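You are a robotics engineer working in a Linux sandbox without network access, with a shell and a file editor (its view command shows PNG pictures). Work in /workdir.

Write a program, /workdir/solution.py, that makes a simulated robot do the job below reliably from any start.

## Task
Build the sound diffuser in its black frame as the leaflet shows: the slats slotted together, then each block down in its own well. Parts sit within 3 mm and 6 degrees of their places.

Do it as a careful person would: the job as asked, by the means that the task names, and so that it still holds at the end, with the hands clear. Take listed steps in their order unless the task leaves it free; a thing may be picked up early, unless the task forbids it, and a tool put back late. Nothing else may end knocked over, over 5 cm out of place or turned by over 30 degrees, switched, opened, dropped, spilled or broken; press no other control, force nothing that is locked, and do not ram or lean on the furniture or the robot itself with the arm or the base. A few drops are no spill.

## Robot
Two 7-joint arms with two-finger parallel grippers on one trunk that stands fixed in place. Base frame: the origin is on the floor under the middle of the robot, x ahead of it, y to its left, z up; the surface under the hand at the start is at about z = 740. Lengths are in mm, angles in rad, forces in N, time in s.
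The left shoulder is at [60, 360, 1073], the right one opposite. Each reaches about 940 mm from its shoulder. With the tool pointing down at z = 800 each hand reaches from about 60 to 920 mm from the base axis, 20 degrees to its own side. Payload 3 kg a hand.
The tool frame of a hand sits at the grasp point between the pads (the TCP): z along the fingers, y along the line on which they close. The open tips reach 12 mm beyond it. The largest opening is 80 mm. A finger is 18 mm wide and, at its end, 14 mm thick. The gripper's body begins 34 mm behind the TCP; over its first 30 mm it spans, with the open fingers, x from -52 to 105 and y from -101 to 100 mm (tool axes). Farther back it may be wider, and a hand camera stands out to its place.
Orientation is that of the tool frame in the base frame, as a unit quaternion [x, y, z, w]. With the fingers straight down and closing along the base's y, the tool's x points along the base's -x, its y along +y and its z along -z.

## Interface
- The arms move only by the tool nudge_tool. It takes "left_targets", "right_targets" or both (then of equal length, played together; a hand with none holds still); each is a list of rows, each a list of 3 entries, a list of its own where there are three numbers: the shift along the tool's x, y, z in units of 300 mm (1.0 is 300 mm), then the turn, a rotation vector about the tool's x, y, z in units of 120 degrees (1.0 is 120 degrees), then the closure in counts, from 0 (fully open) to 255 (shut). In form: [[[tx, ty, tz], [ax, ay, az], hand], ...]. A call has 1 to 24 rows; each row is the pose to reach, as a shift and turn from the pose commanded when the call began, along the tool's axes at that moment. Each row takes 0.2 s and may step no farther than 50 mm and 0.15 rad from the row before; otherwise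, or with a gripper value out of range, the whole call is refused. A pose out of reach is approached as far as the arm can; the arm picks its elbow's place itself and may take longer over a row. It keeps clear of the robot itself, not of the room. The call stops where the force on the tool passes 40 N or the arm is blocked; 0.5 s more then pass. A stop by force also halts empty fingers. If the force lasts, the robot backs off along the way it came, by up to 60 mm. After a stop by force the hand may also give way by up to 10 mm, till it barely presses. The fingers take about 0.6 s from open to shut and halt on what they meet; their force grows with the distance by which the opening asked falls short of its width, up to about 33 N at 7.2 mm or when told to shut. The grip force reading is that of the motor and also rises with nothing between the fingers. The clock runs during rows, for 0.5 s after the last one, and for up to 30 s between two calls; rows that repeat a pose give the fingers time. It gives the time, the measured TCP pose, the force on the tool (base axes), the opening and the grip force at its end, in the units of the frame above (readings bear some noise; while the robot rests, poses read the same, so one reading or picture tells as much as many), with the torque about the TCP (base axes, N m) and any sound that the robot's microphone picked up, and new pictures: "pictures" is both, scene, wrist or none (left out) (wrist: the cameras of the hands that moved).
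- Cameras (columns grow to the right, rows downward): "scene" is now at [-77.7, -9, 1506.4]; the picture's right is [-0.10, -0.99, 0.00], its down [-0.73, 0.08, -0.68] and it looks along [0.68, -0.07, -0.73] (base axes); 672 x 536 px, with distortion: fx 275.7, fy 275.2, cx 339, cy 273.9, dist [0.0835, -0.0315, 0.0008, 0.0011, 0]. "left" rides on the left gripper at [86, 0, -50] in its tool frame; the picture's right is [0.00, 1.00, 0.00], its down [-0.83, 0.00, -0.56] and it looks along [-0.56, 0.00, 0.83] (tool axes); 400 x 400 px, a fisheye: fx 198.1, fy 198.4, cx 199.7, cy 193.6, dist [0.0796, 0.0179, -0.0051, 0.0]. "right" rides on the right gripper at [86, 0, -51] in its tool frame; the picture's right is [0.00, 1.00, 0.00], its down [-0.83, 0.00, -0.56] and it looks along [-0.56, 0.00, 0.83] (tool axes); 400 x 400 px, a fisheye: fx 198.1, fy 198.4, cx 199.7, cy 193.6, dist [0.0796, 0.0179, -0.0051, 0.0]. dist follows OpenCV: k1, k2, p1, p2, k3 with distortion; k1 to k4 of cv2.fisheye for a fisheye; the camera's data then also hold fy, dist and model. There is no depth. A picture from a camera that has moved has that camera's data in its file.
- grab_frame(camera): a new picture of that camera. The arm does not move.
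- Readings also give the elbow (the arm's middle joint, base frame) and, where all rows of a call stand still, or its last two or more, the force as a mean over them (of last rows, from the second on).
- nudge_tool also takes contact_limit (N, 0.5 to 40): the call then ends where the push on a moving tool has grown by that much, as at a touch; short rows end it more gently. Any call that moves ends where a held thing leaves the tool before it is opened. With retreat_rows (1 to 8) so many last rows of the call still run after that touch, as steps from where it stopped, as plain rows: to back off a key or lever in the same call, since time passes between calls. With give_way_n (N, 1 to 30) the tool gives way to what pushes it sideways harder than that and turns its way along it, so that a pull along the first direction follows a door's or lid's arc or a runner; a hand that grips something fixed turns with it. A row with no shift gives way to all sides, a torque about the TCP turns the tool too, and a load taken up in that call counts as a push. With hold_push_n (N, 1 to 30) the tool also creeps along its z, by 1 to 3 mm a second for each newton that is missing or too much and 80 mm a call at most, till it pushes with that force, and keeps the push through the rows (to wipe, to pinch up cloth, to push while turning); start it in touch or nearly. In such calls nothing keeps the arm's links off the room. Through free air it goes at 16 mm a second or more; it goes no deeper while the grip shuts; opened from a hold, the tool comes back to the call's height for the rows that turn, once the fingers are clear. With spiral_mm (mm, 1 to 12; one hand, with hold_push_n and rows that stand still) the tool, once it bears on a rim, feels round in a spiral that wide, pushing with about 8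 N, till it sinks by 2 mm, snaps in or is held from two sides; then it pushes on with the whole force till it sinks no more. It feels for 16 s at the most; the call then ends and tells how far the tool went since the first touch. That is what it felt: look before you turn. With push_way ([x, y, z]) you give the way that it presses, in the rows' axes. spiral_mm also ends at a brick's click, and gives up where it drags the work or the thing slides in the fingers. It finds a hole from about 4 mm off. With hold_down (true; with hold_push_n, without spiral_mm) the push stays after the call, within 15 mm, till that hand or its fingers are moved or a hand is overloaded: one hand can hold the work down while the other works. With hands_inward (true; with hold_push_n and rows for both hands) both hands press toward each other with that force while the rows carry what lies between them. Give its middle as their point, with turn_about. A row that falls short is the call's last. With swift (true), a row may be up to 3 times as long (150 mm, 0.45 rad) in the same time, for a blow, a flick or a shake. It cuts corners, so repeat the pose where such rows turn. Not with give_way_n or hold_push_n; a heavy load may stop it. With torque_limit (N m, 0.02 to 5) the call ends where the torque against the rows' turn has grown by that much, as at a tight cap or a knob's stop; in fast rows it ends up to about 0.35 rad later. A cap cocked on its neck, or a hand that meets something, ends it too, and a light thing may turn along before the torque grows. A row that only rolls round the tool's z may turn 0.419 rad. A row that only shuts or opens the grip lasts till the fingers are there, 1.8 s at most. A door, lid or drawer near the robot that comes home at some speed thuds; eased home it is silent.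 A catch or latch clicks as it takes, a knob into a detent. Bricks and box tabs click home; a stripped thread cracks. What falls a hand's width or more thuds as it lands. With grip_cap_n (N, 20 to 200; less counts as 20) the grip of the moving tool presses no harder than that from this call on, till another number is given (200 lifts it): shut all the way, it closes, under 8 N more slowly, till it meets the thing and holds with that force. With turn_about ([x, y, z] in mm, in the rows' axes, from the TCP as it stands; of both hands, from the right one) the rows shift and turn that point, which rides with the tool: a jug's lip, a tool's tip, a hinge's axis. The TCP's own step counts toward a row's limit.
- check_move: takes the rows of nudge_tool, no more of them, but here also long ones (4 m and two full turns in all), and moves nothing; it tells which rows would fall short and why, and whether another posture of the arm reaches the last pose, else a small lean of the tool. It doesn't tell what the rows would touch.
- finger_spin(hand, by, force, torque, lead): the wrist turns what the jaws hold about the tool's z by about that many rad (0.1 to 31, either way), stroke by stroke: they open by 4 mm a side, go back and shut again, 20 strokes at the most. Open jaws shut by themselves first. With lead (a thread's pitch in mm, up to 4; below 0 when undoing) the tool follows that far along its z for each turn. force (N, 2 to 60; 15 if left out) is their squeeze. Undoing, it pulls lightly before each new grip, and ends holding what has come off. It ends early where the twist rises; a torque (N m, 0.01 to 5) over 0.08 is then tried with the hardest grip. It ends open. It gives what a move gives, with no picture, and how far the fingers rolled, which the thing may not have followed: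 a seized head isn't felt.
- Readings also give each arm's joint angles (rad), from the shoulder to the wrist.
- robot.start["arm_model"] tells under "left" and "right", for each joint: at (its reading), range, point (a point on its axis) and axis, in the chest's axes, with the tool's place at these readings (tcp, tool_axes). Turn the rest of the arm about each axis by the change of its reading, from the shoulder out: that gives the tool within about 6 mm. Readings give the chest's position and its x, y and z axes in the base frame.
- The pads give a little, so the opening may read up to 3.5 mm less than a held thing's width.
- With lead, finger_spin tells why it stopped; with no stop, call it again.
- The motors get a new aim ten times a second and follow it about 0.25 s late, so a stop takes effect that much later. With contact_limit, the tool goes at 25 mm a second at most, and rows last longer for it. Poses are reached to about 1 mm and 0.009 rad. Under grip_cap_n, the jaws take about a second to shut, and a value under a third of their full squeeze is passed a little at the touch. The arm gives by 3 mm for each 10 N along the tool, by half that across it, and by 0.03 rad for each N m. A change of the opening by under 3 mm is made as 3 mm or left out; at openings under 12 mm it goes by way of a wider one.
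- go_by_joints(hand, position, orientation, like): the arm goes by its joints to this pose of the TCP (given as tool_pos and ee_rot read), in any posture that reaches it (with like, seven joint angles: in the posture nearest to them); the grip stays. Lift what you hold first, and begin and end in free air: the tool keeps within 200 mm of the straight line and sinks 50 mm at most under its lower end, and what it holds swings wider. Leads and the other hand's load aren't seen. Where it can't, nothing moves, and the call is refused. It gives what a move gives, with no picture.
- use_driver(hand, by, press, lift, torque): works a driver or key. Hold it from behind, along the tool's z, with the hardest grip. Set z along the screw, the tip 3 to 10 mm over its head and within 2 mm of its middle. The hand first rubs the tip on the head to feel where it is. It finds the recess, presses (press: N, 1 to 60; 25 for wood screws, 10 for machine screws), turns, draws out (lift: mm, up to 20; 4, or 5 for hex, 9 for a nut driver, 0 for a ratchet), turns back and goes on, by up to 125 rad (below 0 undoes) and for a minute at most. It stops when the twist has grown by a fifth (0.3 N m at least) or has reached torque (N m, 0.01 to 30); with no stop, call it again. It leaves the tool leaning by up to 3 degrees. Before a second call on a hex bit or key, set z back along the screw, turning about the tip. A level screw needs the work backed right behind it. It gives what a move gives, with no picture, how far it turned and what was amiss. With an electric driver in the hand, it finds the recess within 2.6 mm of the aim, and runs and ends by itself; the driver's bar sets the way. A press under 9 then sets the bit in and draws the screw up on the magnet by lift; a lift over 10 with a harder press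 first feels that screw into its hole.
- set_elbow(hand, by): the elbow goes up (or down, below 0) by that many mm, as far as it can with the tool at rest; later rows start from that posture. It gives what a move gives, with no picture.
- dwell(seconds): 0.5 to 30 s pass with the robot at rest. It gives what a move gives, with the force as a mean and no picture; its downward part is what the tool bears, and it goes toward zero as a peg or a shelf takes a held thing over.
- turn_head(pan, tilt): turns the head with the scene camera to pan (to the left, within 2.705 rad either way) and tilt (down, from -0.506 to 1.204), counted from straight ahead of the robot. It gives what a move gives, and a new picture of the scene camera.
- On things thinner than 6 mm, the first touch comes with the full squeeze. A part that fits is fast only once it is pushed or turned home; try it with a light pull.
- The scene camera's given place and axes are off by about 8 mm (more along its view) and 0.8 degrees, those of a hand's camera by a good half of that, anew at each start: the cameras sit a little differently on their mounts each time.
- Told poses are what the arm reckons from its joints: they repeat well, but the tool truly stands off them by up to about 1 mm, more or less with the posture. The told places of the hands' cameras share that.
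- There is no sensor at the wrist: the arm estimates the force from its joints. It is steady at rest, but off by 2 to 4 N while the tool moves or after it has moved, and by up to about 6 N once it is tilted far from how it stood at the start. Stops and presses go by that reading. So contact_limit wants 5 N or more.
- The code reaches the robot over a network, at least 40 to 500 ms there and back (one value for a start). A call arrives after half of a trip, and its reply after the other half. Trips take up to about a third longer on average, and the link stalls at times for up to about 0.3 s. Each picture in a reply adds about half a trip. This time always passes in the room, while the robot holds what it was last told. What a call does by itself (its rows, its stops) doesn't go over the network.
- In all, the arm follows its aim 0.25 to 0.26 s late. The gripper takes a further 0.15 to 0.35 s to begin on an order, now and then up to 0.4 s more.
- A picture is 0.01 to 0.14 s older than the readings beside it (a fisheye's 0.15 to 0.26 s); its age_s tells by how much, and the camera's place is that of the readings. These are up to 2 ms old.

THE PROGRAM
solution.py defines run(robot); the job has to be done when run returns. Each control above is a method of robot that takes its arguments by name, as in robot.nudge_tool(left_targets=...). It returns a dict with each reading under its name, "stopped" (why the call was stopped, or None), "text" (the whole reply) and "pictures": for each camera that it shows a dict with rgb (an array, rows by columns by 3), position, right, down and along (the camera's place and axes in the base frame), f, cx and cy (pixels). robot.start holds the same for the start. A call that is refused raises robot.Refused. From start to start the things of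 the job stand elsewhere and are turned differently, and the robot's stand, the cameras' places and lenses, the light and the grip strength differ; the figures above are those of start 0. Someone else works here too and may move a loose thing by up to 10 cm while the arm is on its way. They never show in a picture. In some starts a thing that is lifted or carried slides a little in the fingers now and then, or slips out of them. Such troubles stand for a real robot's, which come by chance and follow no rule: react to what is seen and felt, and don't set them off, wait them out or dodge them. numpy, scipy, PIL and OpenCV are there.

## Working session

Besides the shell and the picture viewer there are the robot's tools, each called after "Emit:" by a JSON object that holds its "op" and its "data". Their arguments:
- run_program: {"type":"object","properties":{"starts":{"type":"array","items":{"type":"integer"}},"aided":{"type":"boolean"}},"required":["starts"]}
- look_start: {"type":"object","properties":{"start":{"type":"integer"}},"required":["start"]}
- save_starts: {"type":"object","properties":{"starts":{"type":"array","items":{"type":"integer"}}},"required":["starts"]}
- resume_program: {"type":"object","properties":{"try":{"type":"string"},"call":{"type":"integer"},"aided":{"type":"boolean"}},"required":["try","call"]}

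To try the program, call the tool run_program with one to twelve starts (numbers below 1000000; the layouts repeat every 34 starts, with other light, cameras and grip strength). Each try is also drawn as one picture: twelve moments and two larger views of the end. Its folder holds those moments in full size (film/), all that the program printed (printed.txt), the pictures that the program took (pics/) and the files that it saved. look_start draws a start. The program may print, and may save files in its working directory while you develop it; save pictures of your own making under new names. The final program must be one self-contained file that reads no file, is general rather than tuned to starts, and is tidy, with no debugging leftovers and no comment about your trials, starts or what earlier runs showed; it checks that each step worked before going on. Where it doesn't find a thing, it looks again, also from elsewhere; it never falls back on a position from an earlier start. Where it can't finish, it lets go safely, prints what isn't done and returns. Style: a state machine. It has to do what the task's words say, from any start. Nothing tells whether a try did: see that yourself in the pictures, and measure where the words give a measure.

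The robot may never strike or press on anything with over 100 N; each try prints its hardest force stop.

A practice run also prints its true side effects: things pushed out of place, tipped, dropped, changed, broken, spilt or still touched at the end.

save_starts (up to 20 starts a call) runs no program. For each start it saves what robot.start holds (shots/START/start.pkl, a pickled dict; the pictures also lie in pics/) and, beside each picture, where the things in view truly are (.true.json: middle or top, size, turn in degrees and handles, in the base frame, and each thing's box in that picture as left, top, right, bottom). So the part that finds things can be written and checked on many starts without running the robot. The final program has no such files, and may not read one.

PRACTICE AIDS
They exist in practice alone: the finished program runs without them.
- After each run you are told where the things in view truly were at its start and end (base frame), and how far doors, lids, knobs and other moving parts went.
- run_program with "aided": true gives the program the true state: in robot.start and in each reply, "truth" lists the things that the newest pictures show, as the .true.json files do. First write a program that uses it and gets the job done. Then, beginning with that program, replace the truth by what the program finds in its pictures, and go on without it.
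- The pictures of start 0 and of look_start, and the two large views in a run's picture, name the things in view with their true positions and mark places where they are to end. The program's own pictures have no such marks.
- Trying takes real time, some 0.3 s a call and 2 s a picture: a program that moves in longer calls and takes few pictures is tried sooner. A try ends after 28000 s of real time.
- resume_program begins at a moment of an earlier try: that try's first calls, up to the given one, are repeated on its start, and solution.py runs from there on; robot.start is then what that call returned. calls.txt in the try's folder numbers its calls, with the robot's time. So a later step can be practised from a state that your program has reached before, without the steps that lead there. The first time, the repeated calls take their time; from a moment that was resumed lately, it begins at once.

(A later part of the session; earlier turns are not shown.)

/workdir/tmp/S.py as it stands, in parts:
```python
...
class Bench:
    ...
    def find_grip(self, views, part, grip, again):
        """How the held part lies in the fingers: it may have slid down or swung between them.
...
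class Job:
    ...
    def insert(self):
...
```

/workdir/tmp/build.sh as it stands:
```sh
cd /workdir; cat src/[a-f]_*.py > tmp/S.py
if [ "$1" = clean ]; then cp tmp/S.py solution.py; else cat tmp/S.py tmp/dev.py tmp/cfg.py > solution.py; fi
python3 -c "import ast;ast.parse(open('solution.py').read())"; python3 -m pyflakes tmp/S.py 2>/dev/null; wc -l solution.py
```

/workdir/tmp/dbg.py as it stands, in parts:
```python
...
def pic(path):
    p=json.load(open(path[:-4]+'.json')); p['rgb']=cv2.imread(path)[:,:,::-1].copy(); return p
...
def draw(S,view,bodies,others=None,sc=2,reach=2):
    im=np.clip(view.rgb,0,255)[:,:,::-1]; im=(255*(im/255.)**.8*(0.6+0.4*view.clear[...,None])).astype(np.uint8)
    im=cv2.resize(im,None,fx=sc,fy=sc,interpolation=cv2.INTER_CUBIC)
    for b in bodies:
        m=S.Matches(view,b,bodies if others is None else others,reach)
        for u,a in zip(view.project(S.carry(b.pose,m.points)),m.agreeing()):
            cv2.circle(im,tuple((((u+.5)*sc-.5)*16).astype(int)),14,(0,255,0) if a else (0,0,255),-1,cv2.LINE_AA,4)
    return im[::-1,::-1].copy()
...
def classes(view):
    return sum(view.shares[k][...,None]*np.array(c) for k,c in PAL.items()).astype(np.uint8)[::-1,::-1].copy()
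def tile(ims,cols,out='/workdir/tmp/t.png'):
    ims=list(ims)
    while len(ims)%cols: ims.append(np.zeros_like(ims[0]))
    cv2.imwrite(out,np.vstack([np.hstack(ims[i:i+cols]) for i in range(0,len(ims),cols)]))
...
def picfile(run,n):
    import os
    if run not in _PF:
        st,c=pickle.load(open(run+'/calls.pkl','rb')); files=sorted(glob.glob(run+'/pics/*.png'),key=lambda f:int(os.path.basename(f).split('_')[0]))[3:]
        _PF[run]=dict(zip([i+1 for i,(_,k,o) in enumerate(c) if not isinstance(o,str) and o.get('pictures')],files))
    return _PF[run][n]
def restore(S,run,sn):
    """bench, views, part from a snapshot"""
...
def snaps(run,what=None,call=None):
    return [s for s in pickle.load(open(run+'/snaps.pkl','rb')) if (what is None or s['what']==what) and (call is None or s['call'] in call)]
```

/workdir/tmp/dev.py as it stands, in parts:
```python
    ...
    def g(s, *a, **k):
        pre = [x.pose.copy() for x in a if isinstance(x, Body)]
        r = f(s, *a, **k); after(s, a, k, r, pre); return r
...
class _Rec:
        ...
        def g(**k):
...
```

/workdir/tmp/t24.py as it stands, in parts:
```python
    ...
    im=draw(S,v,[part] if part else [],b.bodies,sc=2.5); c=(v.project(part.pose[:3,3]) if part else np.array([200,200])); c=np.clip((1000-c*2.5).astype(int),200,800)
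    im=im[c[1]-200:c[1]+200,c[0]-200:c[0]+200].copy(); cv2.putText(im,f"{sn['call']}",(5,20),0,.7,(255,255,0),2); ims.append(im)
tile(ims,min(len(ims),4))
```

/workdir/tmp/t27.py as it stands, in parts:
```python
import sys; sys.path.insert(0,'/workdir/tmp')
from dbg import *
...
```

```bash
cd /workdir && cat src/b_vision.py
```

```text
# ---------------------------------------------------------------------------------------------
# Pictures
# ---------------------------------------------------------------------------------------------

# Colours relative to the table top: log(red / green) and log(blue / green) with their spreads,
# and the range of the log brightness.
COLOURS = {"wood": (0.01, -0.03, 0.04, 0.06, -1.3, 0.6),
           "white": (-0.075, 0.10, 0.025, 0.04, -0.75, 0.6),
           "grey": (-0.13, 0.25, 0.035, 0.05, -0.4, 0.7),
           "black": (-0.13, 0.26, 0.04, 0.06, -2.8, -0.65),
           "orange": (0.44, -0.39, 0.09, 0.12, -1.6, 0.2),
           "green": (-0.52, -0.07, 0.14, 0.11, -2.0, -0.2),
           "brown": (0.16, 0.02, 0.06, 0.07, -2.0, -0.5),
           "yellow": (0.10, -0.85, 0.08, 0.25, -1.0, 0.3)}
# What a colour may pass for on a side face, which is lit by its surroundings.
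SHADED = {"white": (("wood", 0.7),), "wood": (("brown", 0.4),)}
TABLE_RGB = np.array([170.0, 148.0, 113.0], np.float32)
NOISE_FLOOR = 10.0


def log_colour(rgb):
    logs = np.log(np.maximum(rgb, 0) + NOISE_FLOOR)
    return np.stack([logs[..., 0] - logs[..., 1], logs[..., 2] - logs[..., 1], logs.mean(-1)], -1)


def colour_shares(rgb):
    """For each colour, the probability that a pixel has it."""
    u, v, light = np.moveaxis(log_colour(cv2.GaussianBlur(rgb, (0, 0), 0.7)) - log_colour(TABLE_RGB), -1, 0)
    odds = {}
    for name, (u0, v0, du, dv, darkest, brightest) in COLOURS.items():
        beyond = (light - np.clip(light, darkest, brightest)) / 0.08
        odds[name] = (1 + (((u - u0) / du) ** 2 + ((v - v0) / dv) ** 2 + beyond ** 2) / 8) ** -5
    total = sum(odds.values()) + 1e-4
    return {name: (value / total).astype(np.float32) for name, value in odds.items()}


def sample(image, pixels):
    """The image's values at pixels (... x 2), and 0 beyond its border."""
    flat = pixels.reshape(-1, 2).astype(np.float32)
    padded = np.resize(flat, (len(flat) // 1024 + 1, 1024, 2))
    values = cv2.remap(image, padded, None, cv2.INTER_LINEAR).reshape(-1, *image.shape[2:])
    return values[:len(flat)].reshape(pixels.shape[:-1] + image.shape[2:])


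class Camera:
    """A hand's camera. Its mount leads from its told pose to its true one."""

    def __init__(self):
        self.mount, self.table_colours = np.eye(4), []

    def balanced(self, rgb, clear):
        """The picture, scaled so that the table top has its standard colour."""
        pixels = cv2.blur(rgb, (3, 3))[::3, ::3][clear[::3, ::3] > 0]
        tints, lit = log_colour(pixels)[:, :2], pixels.mean(1) > 60
        table = np.median(self.table_colours, 0) if self.table_colours else TABLE_RGB
        for spread in (0.05, 0.04) if self.table_colours else (0.12, 0.09, 0.07, 0.05, 0.04, 0.04):
            weights = lit * np.exp(-0.5 * (((tints - log_colour(table)[:2]) / [0.6 * spread, spread]) ** 2).sum(1))
            table = (weights @ pixels + table) / (weights.sum() + 1)
        self.table_colours.append(table * TABLE_RGB.mean() / table.mean())
        gain = TABLE_RGB / np.median(self.table_colours, 0) * TABLE_RGB.mean() / table.mean()
        return rgb * gain.astype(np.float32)


class View:
    """A fisheye picture of a hand's camera, taken with the tool at rest."""

    def __init__(self, picture, camera, tool, opening):
        self.camera, self.tool = camera, tool
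        self.told = shift(*picture["position"])
        self.told[:3, :3] = Rotation.from_matrix(
            np.array([picture["right"], picture["down"], picture["along"]]).T).as_matrix()
        self.focal = np.array([picture["f"], picture["fy"]])
        self.centre = np.array([picture["cx"], picture["cy"]])
        self.lens = np.array(picture["dist"], float)
        self.clear = self._clear_pixels(picture["rgb"], opening)
        self.rgb = camera.balanced(picture["rgb"].astype(np.float32), self.clear)
        self.shares = colour_shares(self.rgb)

    @property
    def pose(self):
        return self.told @ self.camera.mount

    def project(self, points):
        local = carry(inverse(self.pose), points)
        radius = np.hypot(local[..., 0], local[..., 1]) + 1e-9
        theta = np.minimum(np.arctan2(radius, local[..., 2]), 1.5)
        bent = theta * (1 + theta ** 2 * np.polyval(self.lens[::-1], theta ** 2))
        return local[..., :2] * (bent / radius)[..., None] * self.focal + self.centre

    def _clear_pixels(self, rgb, opening):
        """1 where the picture shows neither the hand itself nor the rim of the lens."""
        height, width = rgb.shape[:2]
        grid = np.stack(np.meshgrid(np.arange(1.5, width, 4), np.arange(1.5, height, 4)), -1)
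        bent = (grid - self.centre) / self.focal
        thetas = np.linspace(0, 1.5, 100)
        theta = np.interp(np.linalg.norm(bent, axis=-1),
                          thetas * (1 + thetas ** 2 * np.polyval(self.lens[::-1], thetas ** 2)), thetas)
        rays = np.dstack([unit(bent) * np.sin(theta)[..., None], np.cos(theta)]).reshape(-1, 3)
        in_tool = inverse(self.tool) @ self.pose
        covered = crosses(in_tool[:3, 3], carry(in_tool, 300 * rays), hand_boxes(opening)[:9], margin=1.0)
        clear = cv2.resize((~covered).reshape(grid.shape[:2]).astype(np.uint8), (width, height),
                           interpolation=cv2.INTER_NEAREST)
        columns, rows = np.meshgrid(np.arange(width), np.arange(height))
        clear &= np.hypot(columns - self.centre[0], rows - self.centre[1]) < 0.59 * width
        return cv2.erode(clear, np.ones((5, 5), np.uint8), borderValue=0).astype(np.float32)

    def sees(self, body, points, others):
        """Which of these points of the body are in plain sight?"""
        seen = sample(self.clear, self.project(points)) > 0.5
        for other in [body] + [o for o in others if o is not body]:
            if seen.any():
                back = inverse(other.pose)
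                boxes = other.shape.boxes if other is body or other.kind == "frame" else other.shape.hull
                margin = -0.1 if other is body else -0.6 if other.kind == "frame" or other.is_slat else 1.0
                seen[seen] = ~crosses(carry(back, self.pose[:3, 3]), carry(back, points[seen]), boxes, margin)
        return seen


# ---------------------------------------------------------------------------------------------
# Fitting models to pictures
# ---------------------------------------------------------------------------------------------

class Matches:
    """The edge samples of a body that a view shows, each with the picture's best edge near it."""

    def __init__(self, view, body, others, reach):
        self.view, self.body = view, body
        point = carry(body.pose, body.shape.edges[0])
        tangent, first, second, over_first, over_second = body.shape.edges[1:] @ body.pose[:3, :3].T
        to_eye = view.pose[:3, 3] - point
        faces_eye = np.array([(to_eye * first).sum(1) > 0, (to_eye * second).sum(1) > 0])
        pixel = view.project(point)
        along = view.project(point + 0.5 * tangent) - pixel
        across = unit(along)[:, ::-1] * [1, -1]
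        across *= np.sign(((view.project(point + first + second) - pixel) * across).sum(1))[:, None]
        face_widths = [np.abs(((view.project(point + over) - pixel) * across).sum(1))
                       for over in (over_first, over_second)]
        crease = faces_eye.all(0)
        keep = faces_eye.any(0) & ~(crease & (np.minimum(*face_widths) < 3.0))
        keep &= np.abs((unit(to_eye) * tangent).sum(1)) < 0.97
        keep[keep] = view.sees(body, point[keep], others)

        self.points, self.across, self.crease = body.shape.edges[0][keep], across[keep], crease[keep]
        self.crosswise = body.shape.edges[1][keep, 0] == 0
        # Edges seen end-on have little say, and so have light sides, which fade into their shadow.
        faded = (np.maximum(first, second)[keep, 2] < 0.5) & (body.shape.colour in SHADED)
        self.votes = np.linalg.norm(np.cross(unit(to_eye), tangent), axis=1)[keep] * np.where(faded, 0.4, 1)
        self.scale = view.focal[0] / np.linalg.norm(to_eye[keep], axis=1)            # pixels per mm
        self.offsets, self.strengths = self._search(pixel[keep], unit(along[keep]), reach)
        self.targets = pixel[keep] + self.across * self.offsets[:, None]
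        self.weights = np.clip(self.strengths / 0.45, 0, 1) ** 2 * np.clip(self.scale, 0.4, 1.5)

    def _search(self, pixel, along, reach):
        """Offset and strength of the best edge across each sample. It has the body's colour inside."""
        offsets = np.arange(-reach - 2.5, reach + 2.6, 0.5)
        line = pixel[:, None] + self.across[:, None] * offsets[None, :, None]
        band = line[None] + along[None, :, None] * np.arange(-1.0, 1.1)[:, None, None, None]
        rgb = sample(self.view.rgb, band).mean(0)
        colour = self.body.shape.colour
        own = sum(weight * sample(self.view.shares[name], band).mean(0)
                  for name, weight in ((colour, 1), *SHADED.get(colour, ())))
        clear = sample(self.view.clear, line)[:, 4:-4]
        rise = np.linalg.norm(rgb[:, 6:-2] - rgb[:, 2:-6], axis=2)
        contrast = rise / (np.linalg.norm(rgb[:, 4:-4], axis=2) + 40)
        inside, outside = own[:, :-8], own[:, 8:]
        fitting = np.where(self.crease[:, None], np.minimum(inside, outside),
                           inside * (1 + 0.6 * np.maximum(inside - outside, 0)))
        strength = (np.sqrt(contrast) * (0.15 + fitting) * clear)[:, 1:-1]
        before, at, after = rise[:, :-2], rise[:, 1:-1], rise[:, 2:]
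        strength *= (at >= before) & (at > after)
        offsets = offsets[5:-5]
        best = np.arange(len(pixel)), (strength * np.exp(-(offsets / reach) ** 2)).argmax(1)
        refined = (before - after)[best] / np.minimum(2 * (before - 2 * at + after)[best], -1e-6)
        return offsets[best[1]] + 0.5 * np.clip(refined, -0.5, 0.5), strength[best]

    def errors(self):
        pixel = self.view.project(carry(self.body.pose, self.points))
        return ((pixel - self.targets) * self.across).sum(1)

    def agreeing(self):
        """Which samples have a real edge where the model says? The table's grain is none along a slat."""
        faintest = np.where(self.body.is_slat & ~self.crosswise, 0.32, 0.2)
        return (self.strengths > faintest) & (np.abs(self.errors()) < np.maximum(1.0, 0.6 * self.scale))


def fit(views, bodies, others, place, spreads, reaches):
    """Move things by place(x) until the bodies' edges lie on those of the views.

    spreads are the standard deviations of x beforehand, and reaches the distances in pixels within
    which edges are sought, round by round. Gives the last matches.
    """
    spreads = np.asarray(spreads, float)
    x = np.zeros(len(spreads))                      # in units of the spreads
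    for reach in reaches:
        place(x * spreads)
        matches = [Matches(view, body, others, reach) for view in views for body in bodies]
        weights = np.concatenate([m.weights for m in matches])

        def errors(at):
            place(at * spreads)
            return np.concatenate([m.errors() for m in matches])

        error = errors(x)
        slopes = np.array([(errors(x + 0.01 * e) - error) / 0.01 for e in np.eye(len(x))]).T
        change = np.zeros(len(x))
        for tolerance in np.geomspace(reach, max(reach / 5, 0.5), 6):
            trust = weights / (1 + ((error + slopes @ change) / tolerance) ** 2) ** 2
            known = slopes.T @ (slopes * trust[:, None]) + np.eye(len(x))
            change = -np.linalg.solve(known, slopes.T @ (trust * error) + x)
        x += change
    place(x * spreads)
    return matches


def support(matches):
    """The share of the edge samples that the pictures bear out."""
    votes, agreeing = np.hstack([(m.votes, m.agreeing()) for m in matches])
    return votes @ agreeing / (votes.sum() + 5)


def crosswise_support(matches):
    """The same for ends and slots, which tell a slat from any other long edge."""
    votes, agreeing = np.hstack([(m.votes * m.crosswise, m.agreeing()) for m in matches])
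    return (votes @ agreeing + 6) / (votes.sum() + 6)


def adjust(views, bodies, others, spreads, reaches, axes=None):
    """Fit bodies that move as one, along and about the given axes. Gives the matches."""
    axes = shift(*bodies[0].pose[:3, 3]) if axes is None else axes
    in_axes = [inverse(axes) @ body.pose for body in bodies]

    def place(x):
        moved = axes @ step(x)
        for body, pose in zip(bodies, in_axes):
            body.pose = moved @ pose

    return fit(views, bodies, others, place, spreads, reaches)


def nearest(views, body):
    """Up to three views that show the body best."""
    nearness = [sample(view.clear, view.project(body.corners)).mean() / distance(body.pose, view.pose)
                for view in views]
    return [views[i] for i in np.argsort(nearness)[::-1][:3] if nearness[i] >= 0.55 * max(nearness)]


def coverage(views, body, others):
    """The share of the body's visible faces that shows its colour, and the share that is visible."""
    point, normal = carry(body.pose, body.shape.faces[0]), body.shape.faces[1] @ body.pose[:3, :3].T
    coloured = seen = facing = 1e-9
    for view in views:
        weights = np.maximum((unit(view.pose[:3, 3] - point) * normal).sum(1) - 0.15, 0)
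        if body.shape.colour in SHADED:
            weights *= np.maximum(normal[:, 2], 0.05)
        facing += weights.sum()
        weights *= view.sees(body, point, others)
        seen += weights.sum()
        coloured += weights @ sample(view.shares[body.shape.colour], view.project(point))
    return coloured / seen, seen / facing


# ---------------------------------------------------------------------------------------------
# Finding things anywhere
# ---------------------------------------------------------------------------------------------

class Plan:
    """What the views show on a level plane, as square maps with x down the rows and y across."""
    CELL = 1.6

    def __init__(self, views, middle, radius, height):
        self.views, self.middle = views, np.asarray(middle, float)
        self.half = int(radius / self.CELL)
        ticks = np.arange(-self.half, self.half + 1) * self.CELL
        x, y = np.meshgrid(self.middle[0] + ticks, self.middle[1] + ticks, indexing="ij")
        points = np.stack([x, y, np.full_like(x, height)], -1)
        self.pixels = [view.project(points) for view in views]
        self.weights = []
        for view, pixels in zip(views, self.pixels):
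            steepness = np.maximum(unit(view.pose[:3, 3] - points)[..., 2], 0)
            self.weights.append(sample(view.clear, pixels) * steepness.astype(np.float32) ** 4)
        self.total = sum(self.weights) + 0.005

    def _mean(self, maps):
        return sum(m * w for m, w in zip(maps, self.weights)) / self.total

    def share(self, colour):
        return self._mean(sample(v.shares[colour], p) for v, p in zip(self.views, self.pixels))

    def edges(self):
        """The edges' strength (0 to 1) times cosine and sine of twice their normal's angle."""
        cosines, sines = [], []
        for view, pixels in zip(self.views, self.pixels):
            image = cv2.GaussianBlur(log_colour(sample(view.rgb, pixels)), (0, 0), 0.7)
            dx, dy = np.gradient(image, self.CELL, axis=(0, 1))
            strength = (dx * dx + dy * dy).sum(2) + 0.02 ** 2
            cosines.append((dx * dx - dy * dy).sum(2) / strength)
            sines.append((2 * dx * dy).sum(2) / strength)
        return self._mean(cosines), self._mean(sines)

    def rectangles(self, colour, length, width, count):
        """The best rectangles of this size and colour, as score, x, y and yaw."""
        own, (cosine, sine) = self.share(colour), self.edges()
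        rows, columns = max(round(length / self.CELL), 1), max(round(width / self.CELL), 1)
        period = np.pi / 2 if length == width else np.pi
        found = []
        for yaw in np.linspace(0, period, int(period * length / 5), endpoint=False):
            matrix = cv2.getRotationMatrix2D((self.half, self.half), np.degrees(yaw), 1)

            def turned(image):
                return cv2.warpAffine(image.astype(np.float32), matrix, image.shape,
                                      flags=cv2.INTER_LINEAR | cv2.WARP_INVERSE_MAP)

            def weaker(image, dx, dy):
                return np.minimum(*[cv2.warpAffine(image, np.float32([[1, 0, s * dy], [0, 1, s * dx]]), image.shape)
                                    for s in (-0.5 / self.CELL, 0.5 / self.CELL)])

            edge = turned(cosine * np.cos(2 * yaw) + sine * np.sin(2 * yaw))
            ends = weaker(cv2.blur(edge, (columns | 1, 1)), length, 0)
            sides = weaker(cv2.blur(-edge, (1, rows | 1)), 0, width)
            end_share = max(width / (length + width), 0.15)
            score = (np.maximum(end_share * ends + (1 - end_share) * sides, 0)
                     * cv2.blur(turned(own), (max(columns - 2, 1) | 1, (rows - 2) | 1)))
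            for row, column in np.argwhere((score == cv2.dilate(score, np.ones((7, 7)))) & (score > 0.12)):
                offset = turn(z=yaw)[:2, :2] @ [row - self.half, column - self.half] * self.CELL
                found.append((float(score[row, column]), *(self.middle + offset), yaw))
        best = []
        for one in sorted(found, reverse=True):
            spots = [turn(z=-yaw)[:2, :2] @ [one[1] - x, one[2] - y] for _, x, y, yaw in best]
            if all(abs(a) > 0.4 * length or abs(b) > max(0.4 * width, 6) for a, b in spots):
                best.append(one)
                if len(best) == count:
                    break
        return best
```

```bash
cd /workdir && cat > tmp/ins.py <<'EOF'
# statistics of block insertions over logs
import glob,re,sys,numpy as np
from collections import defaultdict
rows=defaultdict(list)
for f in sorted(glob.glob('runs/0[12]*/log.txt')):
    run=f.split('/')[1]
    if run[:3]<sys.argv[1]: continue
    kind=None; L=open(f).read().split('\n')
    for i,l in enumerate(L):
        m=re.match(r'== \w+ (\w+) block, row',l)
        if l.startswith('=='): kind=m and m.group(1); g=[]
        if kind and l.startswith('   grip'): g.append(l)
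        if kind and l.startswith('#') and l.endswith('INSERT'):
            t=[x for x in L[i+1:i+4] if 'touch' in x or 'end at' in x]
            num=lambda s:[float(x) for x in re.findall(r'-?\d+\.?\d*',s)]
            a=num(t[0]); e=num([x for x in t if 'end at' in x][0]) if any('end at' in x for x in t) else None
            rows[kind].append((run,l.split()[0],'STOP' in t[0],a[3],a[6],e and e[2],num(g[0]) if g else None, t[1] if len(t)>2 else ''))
for k,r in rows.items():
    lag=np.array([x[3] for x in r]); print(k,len(r),'lag pct',np.percentile(lag,[1,50,90,99]).round(1))
    G=np.array([x[6] for x in r if x[6]]); print('   grip mark',np.percentile(G[:,0],[1,10,50]).round(2),'sd',G[:,1:].std(0).round(2),'mean',G[:,1:].mean(0).round(2))
    for x in r:
        if x[2] or x[3]>1.6 or (x[5] or 0)>2.5: print('   ',x)
EOF
python3 tmp/ins.py 014
```

```text
white 104 lag pct [-1.1  0.1  0.7  1.4]
   grip mark [0.67 0.73 0.79] sd [0.86 0.5  1.24 0.05 0.68 0.02] mean [-0.96  0.17 -0.05 -0.01 -0.    0.  ]
    ('020_start72', '#177', True, 5.0, -2.3, 25.0, [0.78, -0.1, 0.0, -0.4, -0.0, -0.1, 0.0], '')
orange 98 lag pct [-0.9  0.1  0.5  1.2]
   grip mark [0.63 0.68 0.78] sd [0.63 0.31 0.95 0.08 0.65 0.01] mean [-0.38  0.06 -0.61 -0.    0.08  0.  ]
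    ('027_start93', '#290', True, 6.4, -0.9, 26.4, [0.72, 1.6, -0.2, -0.7, -0.0, -2.7, 0.0], '')
green 64 lag pct [-0.9 -0.1  0.4  0.6]
   grip mark [0.8  0.83 0.88] sd [0.69 0.33 0.64 0.12 0.49 0.02] mean [-0.08  0.15 -0.82 -0.06  0.27  0.  ]
    ('027_start94', '#454', False, 0.2, -0.2, 13.3, [0.91, 0.9, 0.0, -2.0, -0.2, -0.4, 0.0], '   touch 22 STOP short of end [ 1.   0.4 18.1] F [-0.2, 2.4, 0.3] T [-0.22, -0.31, 0.0]')
brown 57 lag pct [-0.7 -0.1  0.6  2. ]
   grip mark [0.61 0.69 0.81] sd [0.78 0.6  1.02 0.18 0.57 0.02] mean [ 0.1   0.24 -0.64  0.07 -0.12 -0.01]
    ('020_start71', '#442', False, -0.1, 0.8, 9.1, [0.66, -0.1, -0.5, -0.5, -0.0, -0.2, -0.0], '   touch 22 STOP short of end [ 4.2 -0.3 13.4] F [2.5, -0.7, 2.6] T [0.11, 0.15, 0.11]')
    ('027_start92', '#471', False, 3.0, 7.1, 5.9, [0.72, 1.1, 1.1, 3.1, 0.2, -1.5, 0.0], '   touch 22 free short of end [ 0.3 -0.7 10.4] F [-5.3, 3.8, 21.2] T [0.13, 0.02, 0.04]')
```

```bash
cd /workdir && cat > tmp/pic.py <<'EOF'
# pic.py RUN CALL... : pictures of calls side by side -> tmp/t.png
import sys; sys.path.insert(0,'/workdir/tmp')
from dbg import *
import os
run='runs/'+sys.argv[1]; ims=[]
if os.path.exists('tmp/t.png'): os.remove('tmp/t.png')
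for i in map(int,sys.argv[2:]):
    im=cv2.resize(cv2.imread(picfile(run,i))[::-1,::-1],(600,600),interpolation=cv2.INTER_CUBIC).copy()
    cv2.putText(im,f'{i}',(5,20),0,0.7,(0,255,255),2); ims.append(im)
tile(ims,min(3,len(ims)))
EOF
python3 tmp/pic.py 027_start92 491 492 493 524 525 527; cat tmp/t21.py tmp/t27.py
```

```text
# redo a survey + judging offline (with the views of the following judge snapshots)
import sys; sys.path.insert(0,'/workdir/tmp')
from dbg import *
import S
for a in sys.argv[1:]:
    run,call=a.split(':'); run='runs/'+run; call=int(call); t=time.time()
    SN=snaps(run); sn=[s for s in SN if s['what']=='parts' and s['call']<=call][-1]; b,V,_=restore(S,run,sn); b.views=V
    n0=len(b.loose); b.find_parts(True)
    print(a,dict(b.missing),f'{time.time()-t:.0f}s'); 
    for g in b.guesses[:5]: print('   ',g.kind,show(g.pose),round(g.mark,2))
    js=[s for s in SN if s['what']=='judge' and sn['call']<s['call']<=call]
    if js and b.guesses:
        b.views=restore(S,run,js[0])[1]; l0=list(b.loose); b.judge_guess()
        print('  ->',[(g.kind,show(g.pose),round(g.mark,2)) for g in b.loose if g not in l0])
import sys; sys.path.insert(0,'/workdir/tmp')
from dbg import *
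import S
run='runs/'+sys.argv[1]; sn=[s for s in snaps(run) if s['what']=='parts' and s['call']<=int(sys.argv[2])][-1]; b,V,_=restore(S,run,sn); b.views=V
b.loose = [p for p in b.loose if b.examine(V,p,b.NUDGED)>0.55]
for kind in b.missing:
  for g in b._guesses(kind,True):
    if np.hypot(*(g.pose[:2,3]-[float(x) for x in sys.argv[3:5]]))<40:
        s=show(g.pose); b._settle(g,True); print(s,'->',show(g.pose),round(g.mark,2),b._is_new(g),round(S.coverage(V,g,b.bodies)[0],2),S.gaps(g.solids,np.concatenate([o.solids for o in b.bodies])).min().round(1))
```

View /workdir/tmp/t.png

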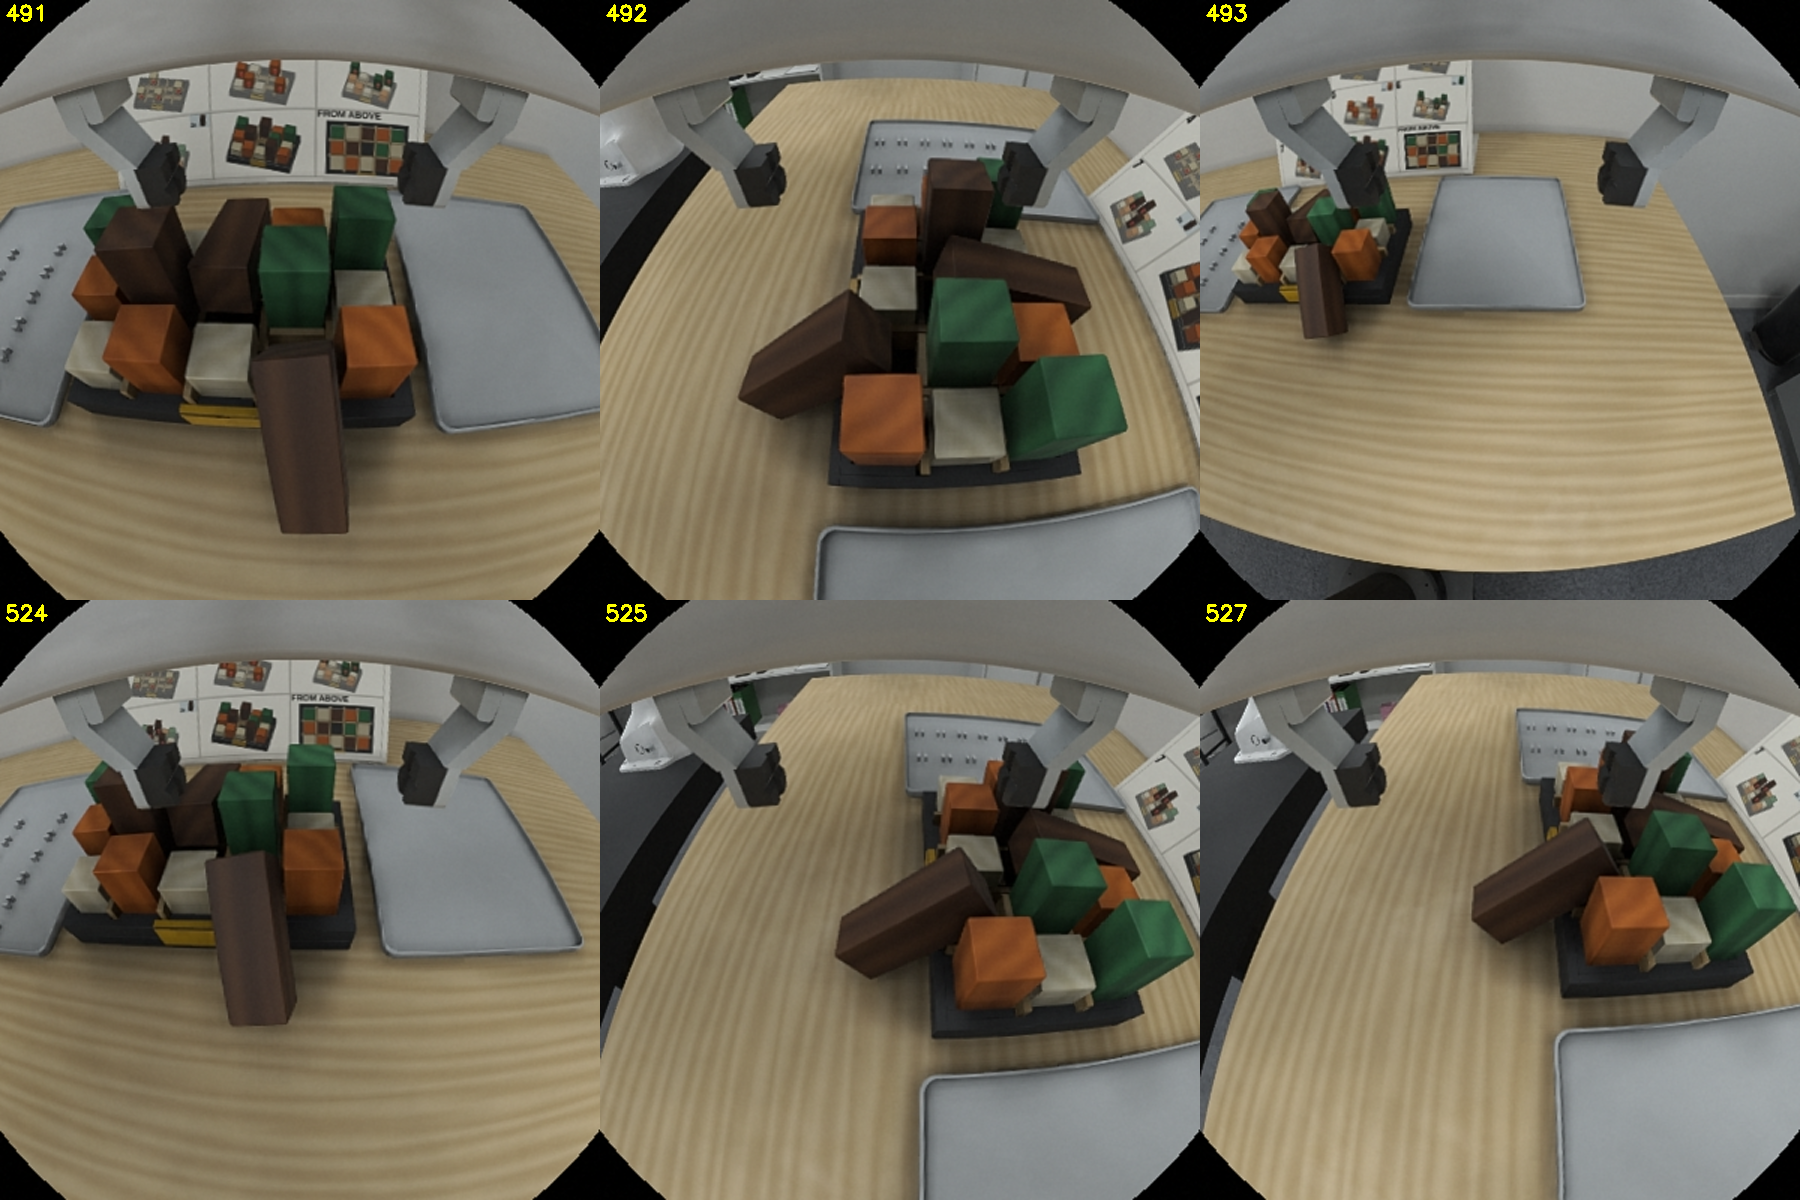

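```bash
cd /workdir && sh tmp/build.sh >/dev/null; cat > tmp/t35.py <<'EOF'
# held brown blocks: picture and colour classes
import sys; sys.path.insert(0,'/workdir/tmp')
from dbg import *
import S,os
ims=[]
for run in sorted(glob.glob('runs/02[0-7]*'))[::-1]:
    if not os.path.exists(run+'/snaps.pkl'): continue
    ss=[s for s in snaps(run,'grip') if s['part'][0]==sys.argv[1]+' block']
    if len(ss)<3: continue
    sn=ss[-2]; b,V,part=restore(S,run,sn); v=V[0]
    b.find_grip(V,part,sn['extra'],False)
    im=draw(S,v,[part],b.bodies,sc=2)[120:520,270:530]; cl=cv2.resize(classes(v),None,fx=2,fy=2)[120:520,270:530]
    im=im.copy(); cv2.putText(im,run[5:]+f" {sn['call']}",(5,20),0,.5,(255,255,0),1); ims+=[im,cl]
    if len(ims)==18: break
tile(ims,6)
EOF
rm -f tmp/t.png; python3 tmp/t35.py brown; cat src/a_model.py | sed -n 1,200p
```

```text
"""Build the sound diffuser that the leaflet shows.

Every thing on the table is modelled as a few boxes. The hand cameras are calibrated on the black
frame, and the parts are located by fitting the edges of their models to the pictures. A state
machine (class Job) then brings one part after the other to its place and checks it there.
Lengths are in mm and poses are 4 x 4 matrices in the base frame, unless something else is said.
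"""
import itertools
from collections import Counter
from contextlib import suppress
from dataclasses import dataclass, replace
from enum import Enum, auto

import cv2
import numpy as np
from scipy.spatial.transform import Rotation

# ---------------------------------------------------------------------------------------------
# Poses
# ---------------------------------------------------------------------------------------------

DEGREE = np.pi / 180


def shift(x=0.0, y=0.0, z=0.0):
    pose = np.eye(4)
    pose[:3, 3] = x, y, z
    return pose


def turn(x=0.0, y=0.0, z=0.0):
    """The pose that turns by this rotation vector."""
    pose = np.eye(4)
    pose[:3, :3] = cv2.Rodrigues(np.array([x, y, z], float))[0]
    return pose


def step(six):
    """The pose for a shift and a rotation vector."""
    return shift(*six[:3]) @ turn(*six[3:])


def inverse(pose):
    back = np.eye(4)
    back[:3, :3] = pose[:3, :3].T
    back[:3, 3] = -pose[:3, :3].T @ pose[:3, 3]
    return back


def carry(pose, points):
    return np.asarray(points, float) @ pose[:3, :3].T + pose[:3, 3]


def rotation_vector(pose):
    return Rotation.from_matrix(pose[:3, :3]).as_rotvec()


def distance(a, b):
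    return float(np.linalg.norm(a[:3, 3] - b[:3, 3]))


def angle(a, b):
    return float(np.linalg.norm(rotation_vector(inverse(a) @ b)))


def level(pose, height):
    """The pose at this height, with nothing but its yaw."""
    return shift(pose[0, 3], pose[1, 3], height) @ turn(z=np.arctan2(pose[1, 0], pose[0, 0]))


def unit(vectors):
    return vectors / (np.linalg.norm(vectors, axis=-1, keepdims=True) + 1e-12)


DOWN = turn(y=np.pi)                # the tool with its fingers straight down

# ---------------------------------------------------------------------------------------------
# The things
# ---------------------------------------------------------------------------------------------

TABLE = 740.0
TRAY = 4.0                          # a tray's floor over the table
FLOOR, RIM = 18.0, 33.0             # the frame's floor and the top of its walls, over the table
PITCH = 45.0                        # from well to well
BLOCK = 38.0                        # a block's width
SLAT_HEIGHT = 28.0

# The leaflet's view from above, with the frame's yellow tab at the bottom, and its steps.
WELLS = (("green", "white", "brown", "orange", "green"),
         ("orange", "brown", None, "green", "white"),
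         ("white", "orange", "white", "brown", "orange"))
STEPS = ("long slat", "short slat", "white block", "orange block", "green block", "brown block")


class Shape:
    """A union of boxes, with sample points on its outer edges and on its faces."""

    def __init__(self, colour, boxes, spacing=4.0):
        self.colour = colour
        self.boxes = np.array(boxes, float).reshape(-1, 3, 2).transpose(0, 2, 1)   # box, end, axis
        self.hull = np.array([[self.boxes[:, 0].min(0), self.boxes[:, 1].max(0)]])
        self.size = self.hull[0, 1] - self.hull[0, 0]
        self.corners = np.array(list(itertools.product(*self.hull[0].T)))
        edges, faces = [], []
        for box in self.boxes:
            size, axes = box[1] - box[0], np.eye(3)
            for i, j, k in ((0, 1, 2), (1, 2, 0), (2, 0, 1)):
                for sj, sk in itertools.product((-1, 1), repeat=2):
                    a, b = sj * axes[j], sk * axes[k]
                    for t in self._spread(size[i], spacing):
                        point = box.mean(0) + t * axes[i] + (a + b) * size / 2
                        if not self._inside(point + 0.1 * np.array([a - b, b - a, a + b])).any():
                            edges.append((point, axes[i], a, b, -b * size, -a * size))
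                for side, s, t in itertools.product((-1, 1), self._spread(size[j], 2.5 * spacing),
                                                    self._spread(size[k], 2.5 * spacing)):
                    normal = side * axes[i]
                    point = box.mean(0) + normal * size / 2 + s * axes[j] + t * axes[k]
                    if not self._inside(point[None] + 0.1 * normal)[0]:
                        faces.append((point, normal))
        # An edge sample: point, tangent, the normals of its two faces, the ways across these faces.
        self.edges = np.array(edges).transpose(1, 0, 2)
        self.faces = np.array(faces).transpose(1, 0, 2)

    @staticmethod
    def _spread(length, spacing):
        count = max(int(length / spacing), 2)
        return ((np.arange(count) + 0.5) / count - 0.5) * max(length - 2.0, 2.0)

    def _inside(self, points):
        points = points[:, None]
        return ((points >= self.boxes[:, 0]) & (points <= self.boxes[:, 1])).all(2).any(1)


def teeth(half_length, slots, width):
    """The stretches of a bar that lie between its slots."""
    cuts = [(i - (slots - 1) / 2) * PITCH + side * width / 2 for i in range(slots) for side in (-1, 1)]
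    ends = [-half_length, *cuts, half_length]
    return list(zip(ends[::2], ends[1::2]))


def slat_shape(length, slots, slots_up):
    half, upper, lower = length / 2, (0, SLAT_HEIGHT / 2), (-SLAT_HEIGHT / 2, 0)
    back, comb = (lower, upper) if slots_up else (upper, lower)
    return Shape("wood", [((-half, half), (-2.5, 2.5), back)]
                 + [(tooth, (-2.5, 2.5), comb) for tooth in teeth(half, slots, 6.6)])


def block_shape(colour, height):
    return Shape(colour, [[(-size / 2, size / 2) for size in (BLOCK, BLOCK, height)]])


def frame_shape():
    """The origin lies under the frame's middle, and x points away from the yellow tab."""
    wall = (FLOOR, RIM)
    boxes = [((-77.5, 77.5), (-122.5, 122.5), (0, FLOOR))]
    for side in (-1, 1):
        def span(a, b):
            return sorted((side * a, side * b))
        boxes += [(span(71, 77.5), (-122.5, 122.5), wall), ((-71, 71), span(116, 122.5), wall)]
        boxes += [(span(65, 71), tooth, wall) for tooth in teeth(116, 4, 7.0)]
        boxes += [(tooth, span(110, 116), wall) for tooth in teeth(65, 2, 7.0)]
    return Shape("black", boxes, spacing=5.0)


SHAPES = {"frame": frame_shape(),
          "outline": Shape("black", frame_shape().hull.transpose(0, 2, 1), spacing=5.0),
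          "leaflet": Shape("white", [((0, 10), (-210, 210), (0, 310))], spacing=50.0),
          "holder": Shape("grey", [(lugs, (-7, 7), (-14, -4)) for lugs in ((-50, -40), (40, 50))]),
          "long slat": slat_shape(230.5, 4, slots_up=True),
          "short slat": slat_shape(140.5, 2, slots_up=False),
          "white block": block_shape("white", 45),
          "orange block": block_shape("orange", 65),
          "green block": block_shape("green", 85),
          "brown block": block_shape("brown", 105)}


UPRIGHT = np.eye(4)


def lying(kind):
    """The turn that lays a part on its side, with its length along x."""
    return turn(x=np.pi / 2) if kind.endswith("slat") else turn(y=np.pi / 2)


def lean(pose):
    """By how much a slat is rolled from standing upright or, once it has fallen, from lying flat."""
    roll = np.arctan2(pose[2, 1], pose[2, 2])
    return roll if pose[2, 2] > 0.7 else roll - np.copysign(np.pi / 2, roll)


def extent(kind, rest):
    """A part's length, width and height when it is upright or lying."""
    return np.round(np.abs(rest[:3, :3]) @ SHAPES[kind].size)


@dataclass(eq=False)
class Body:
    kind: str
    pose: np.ndarray
    mark: float = 0.0               # how well the pictures bore it out when it was found
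```

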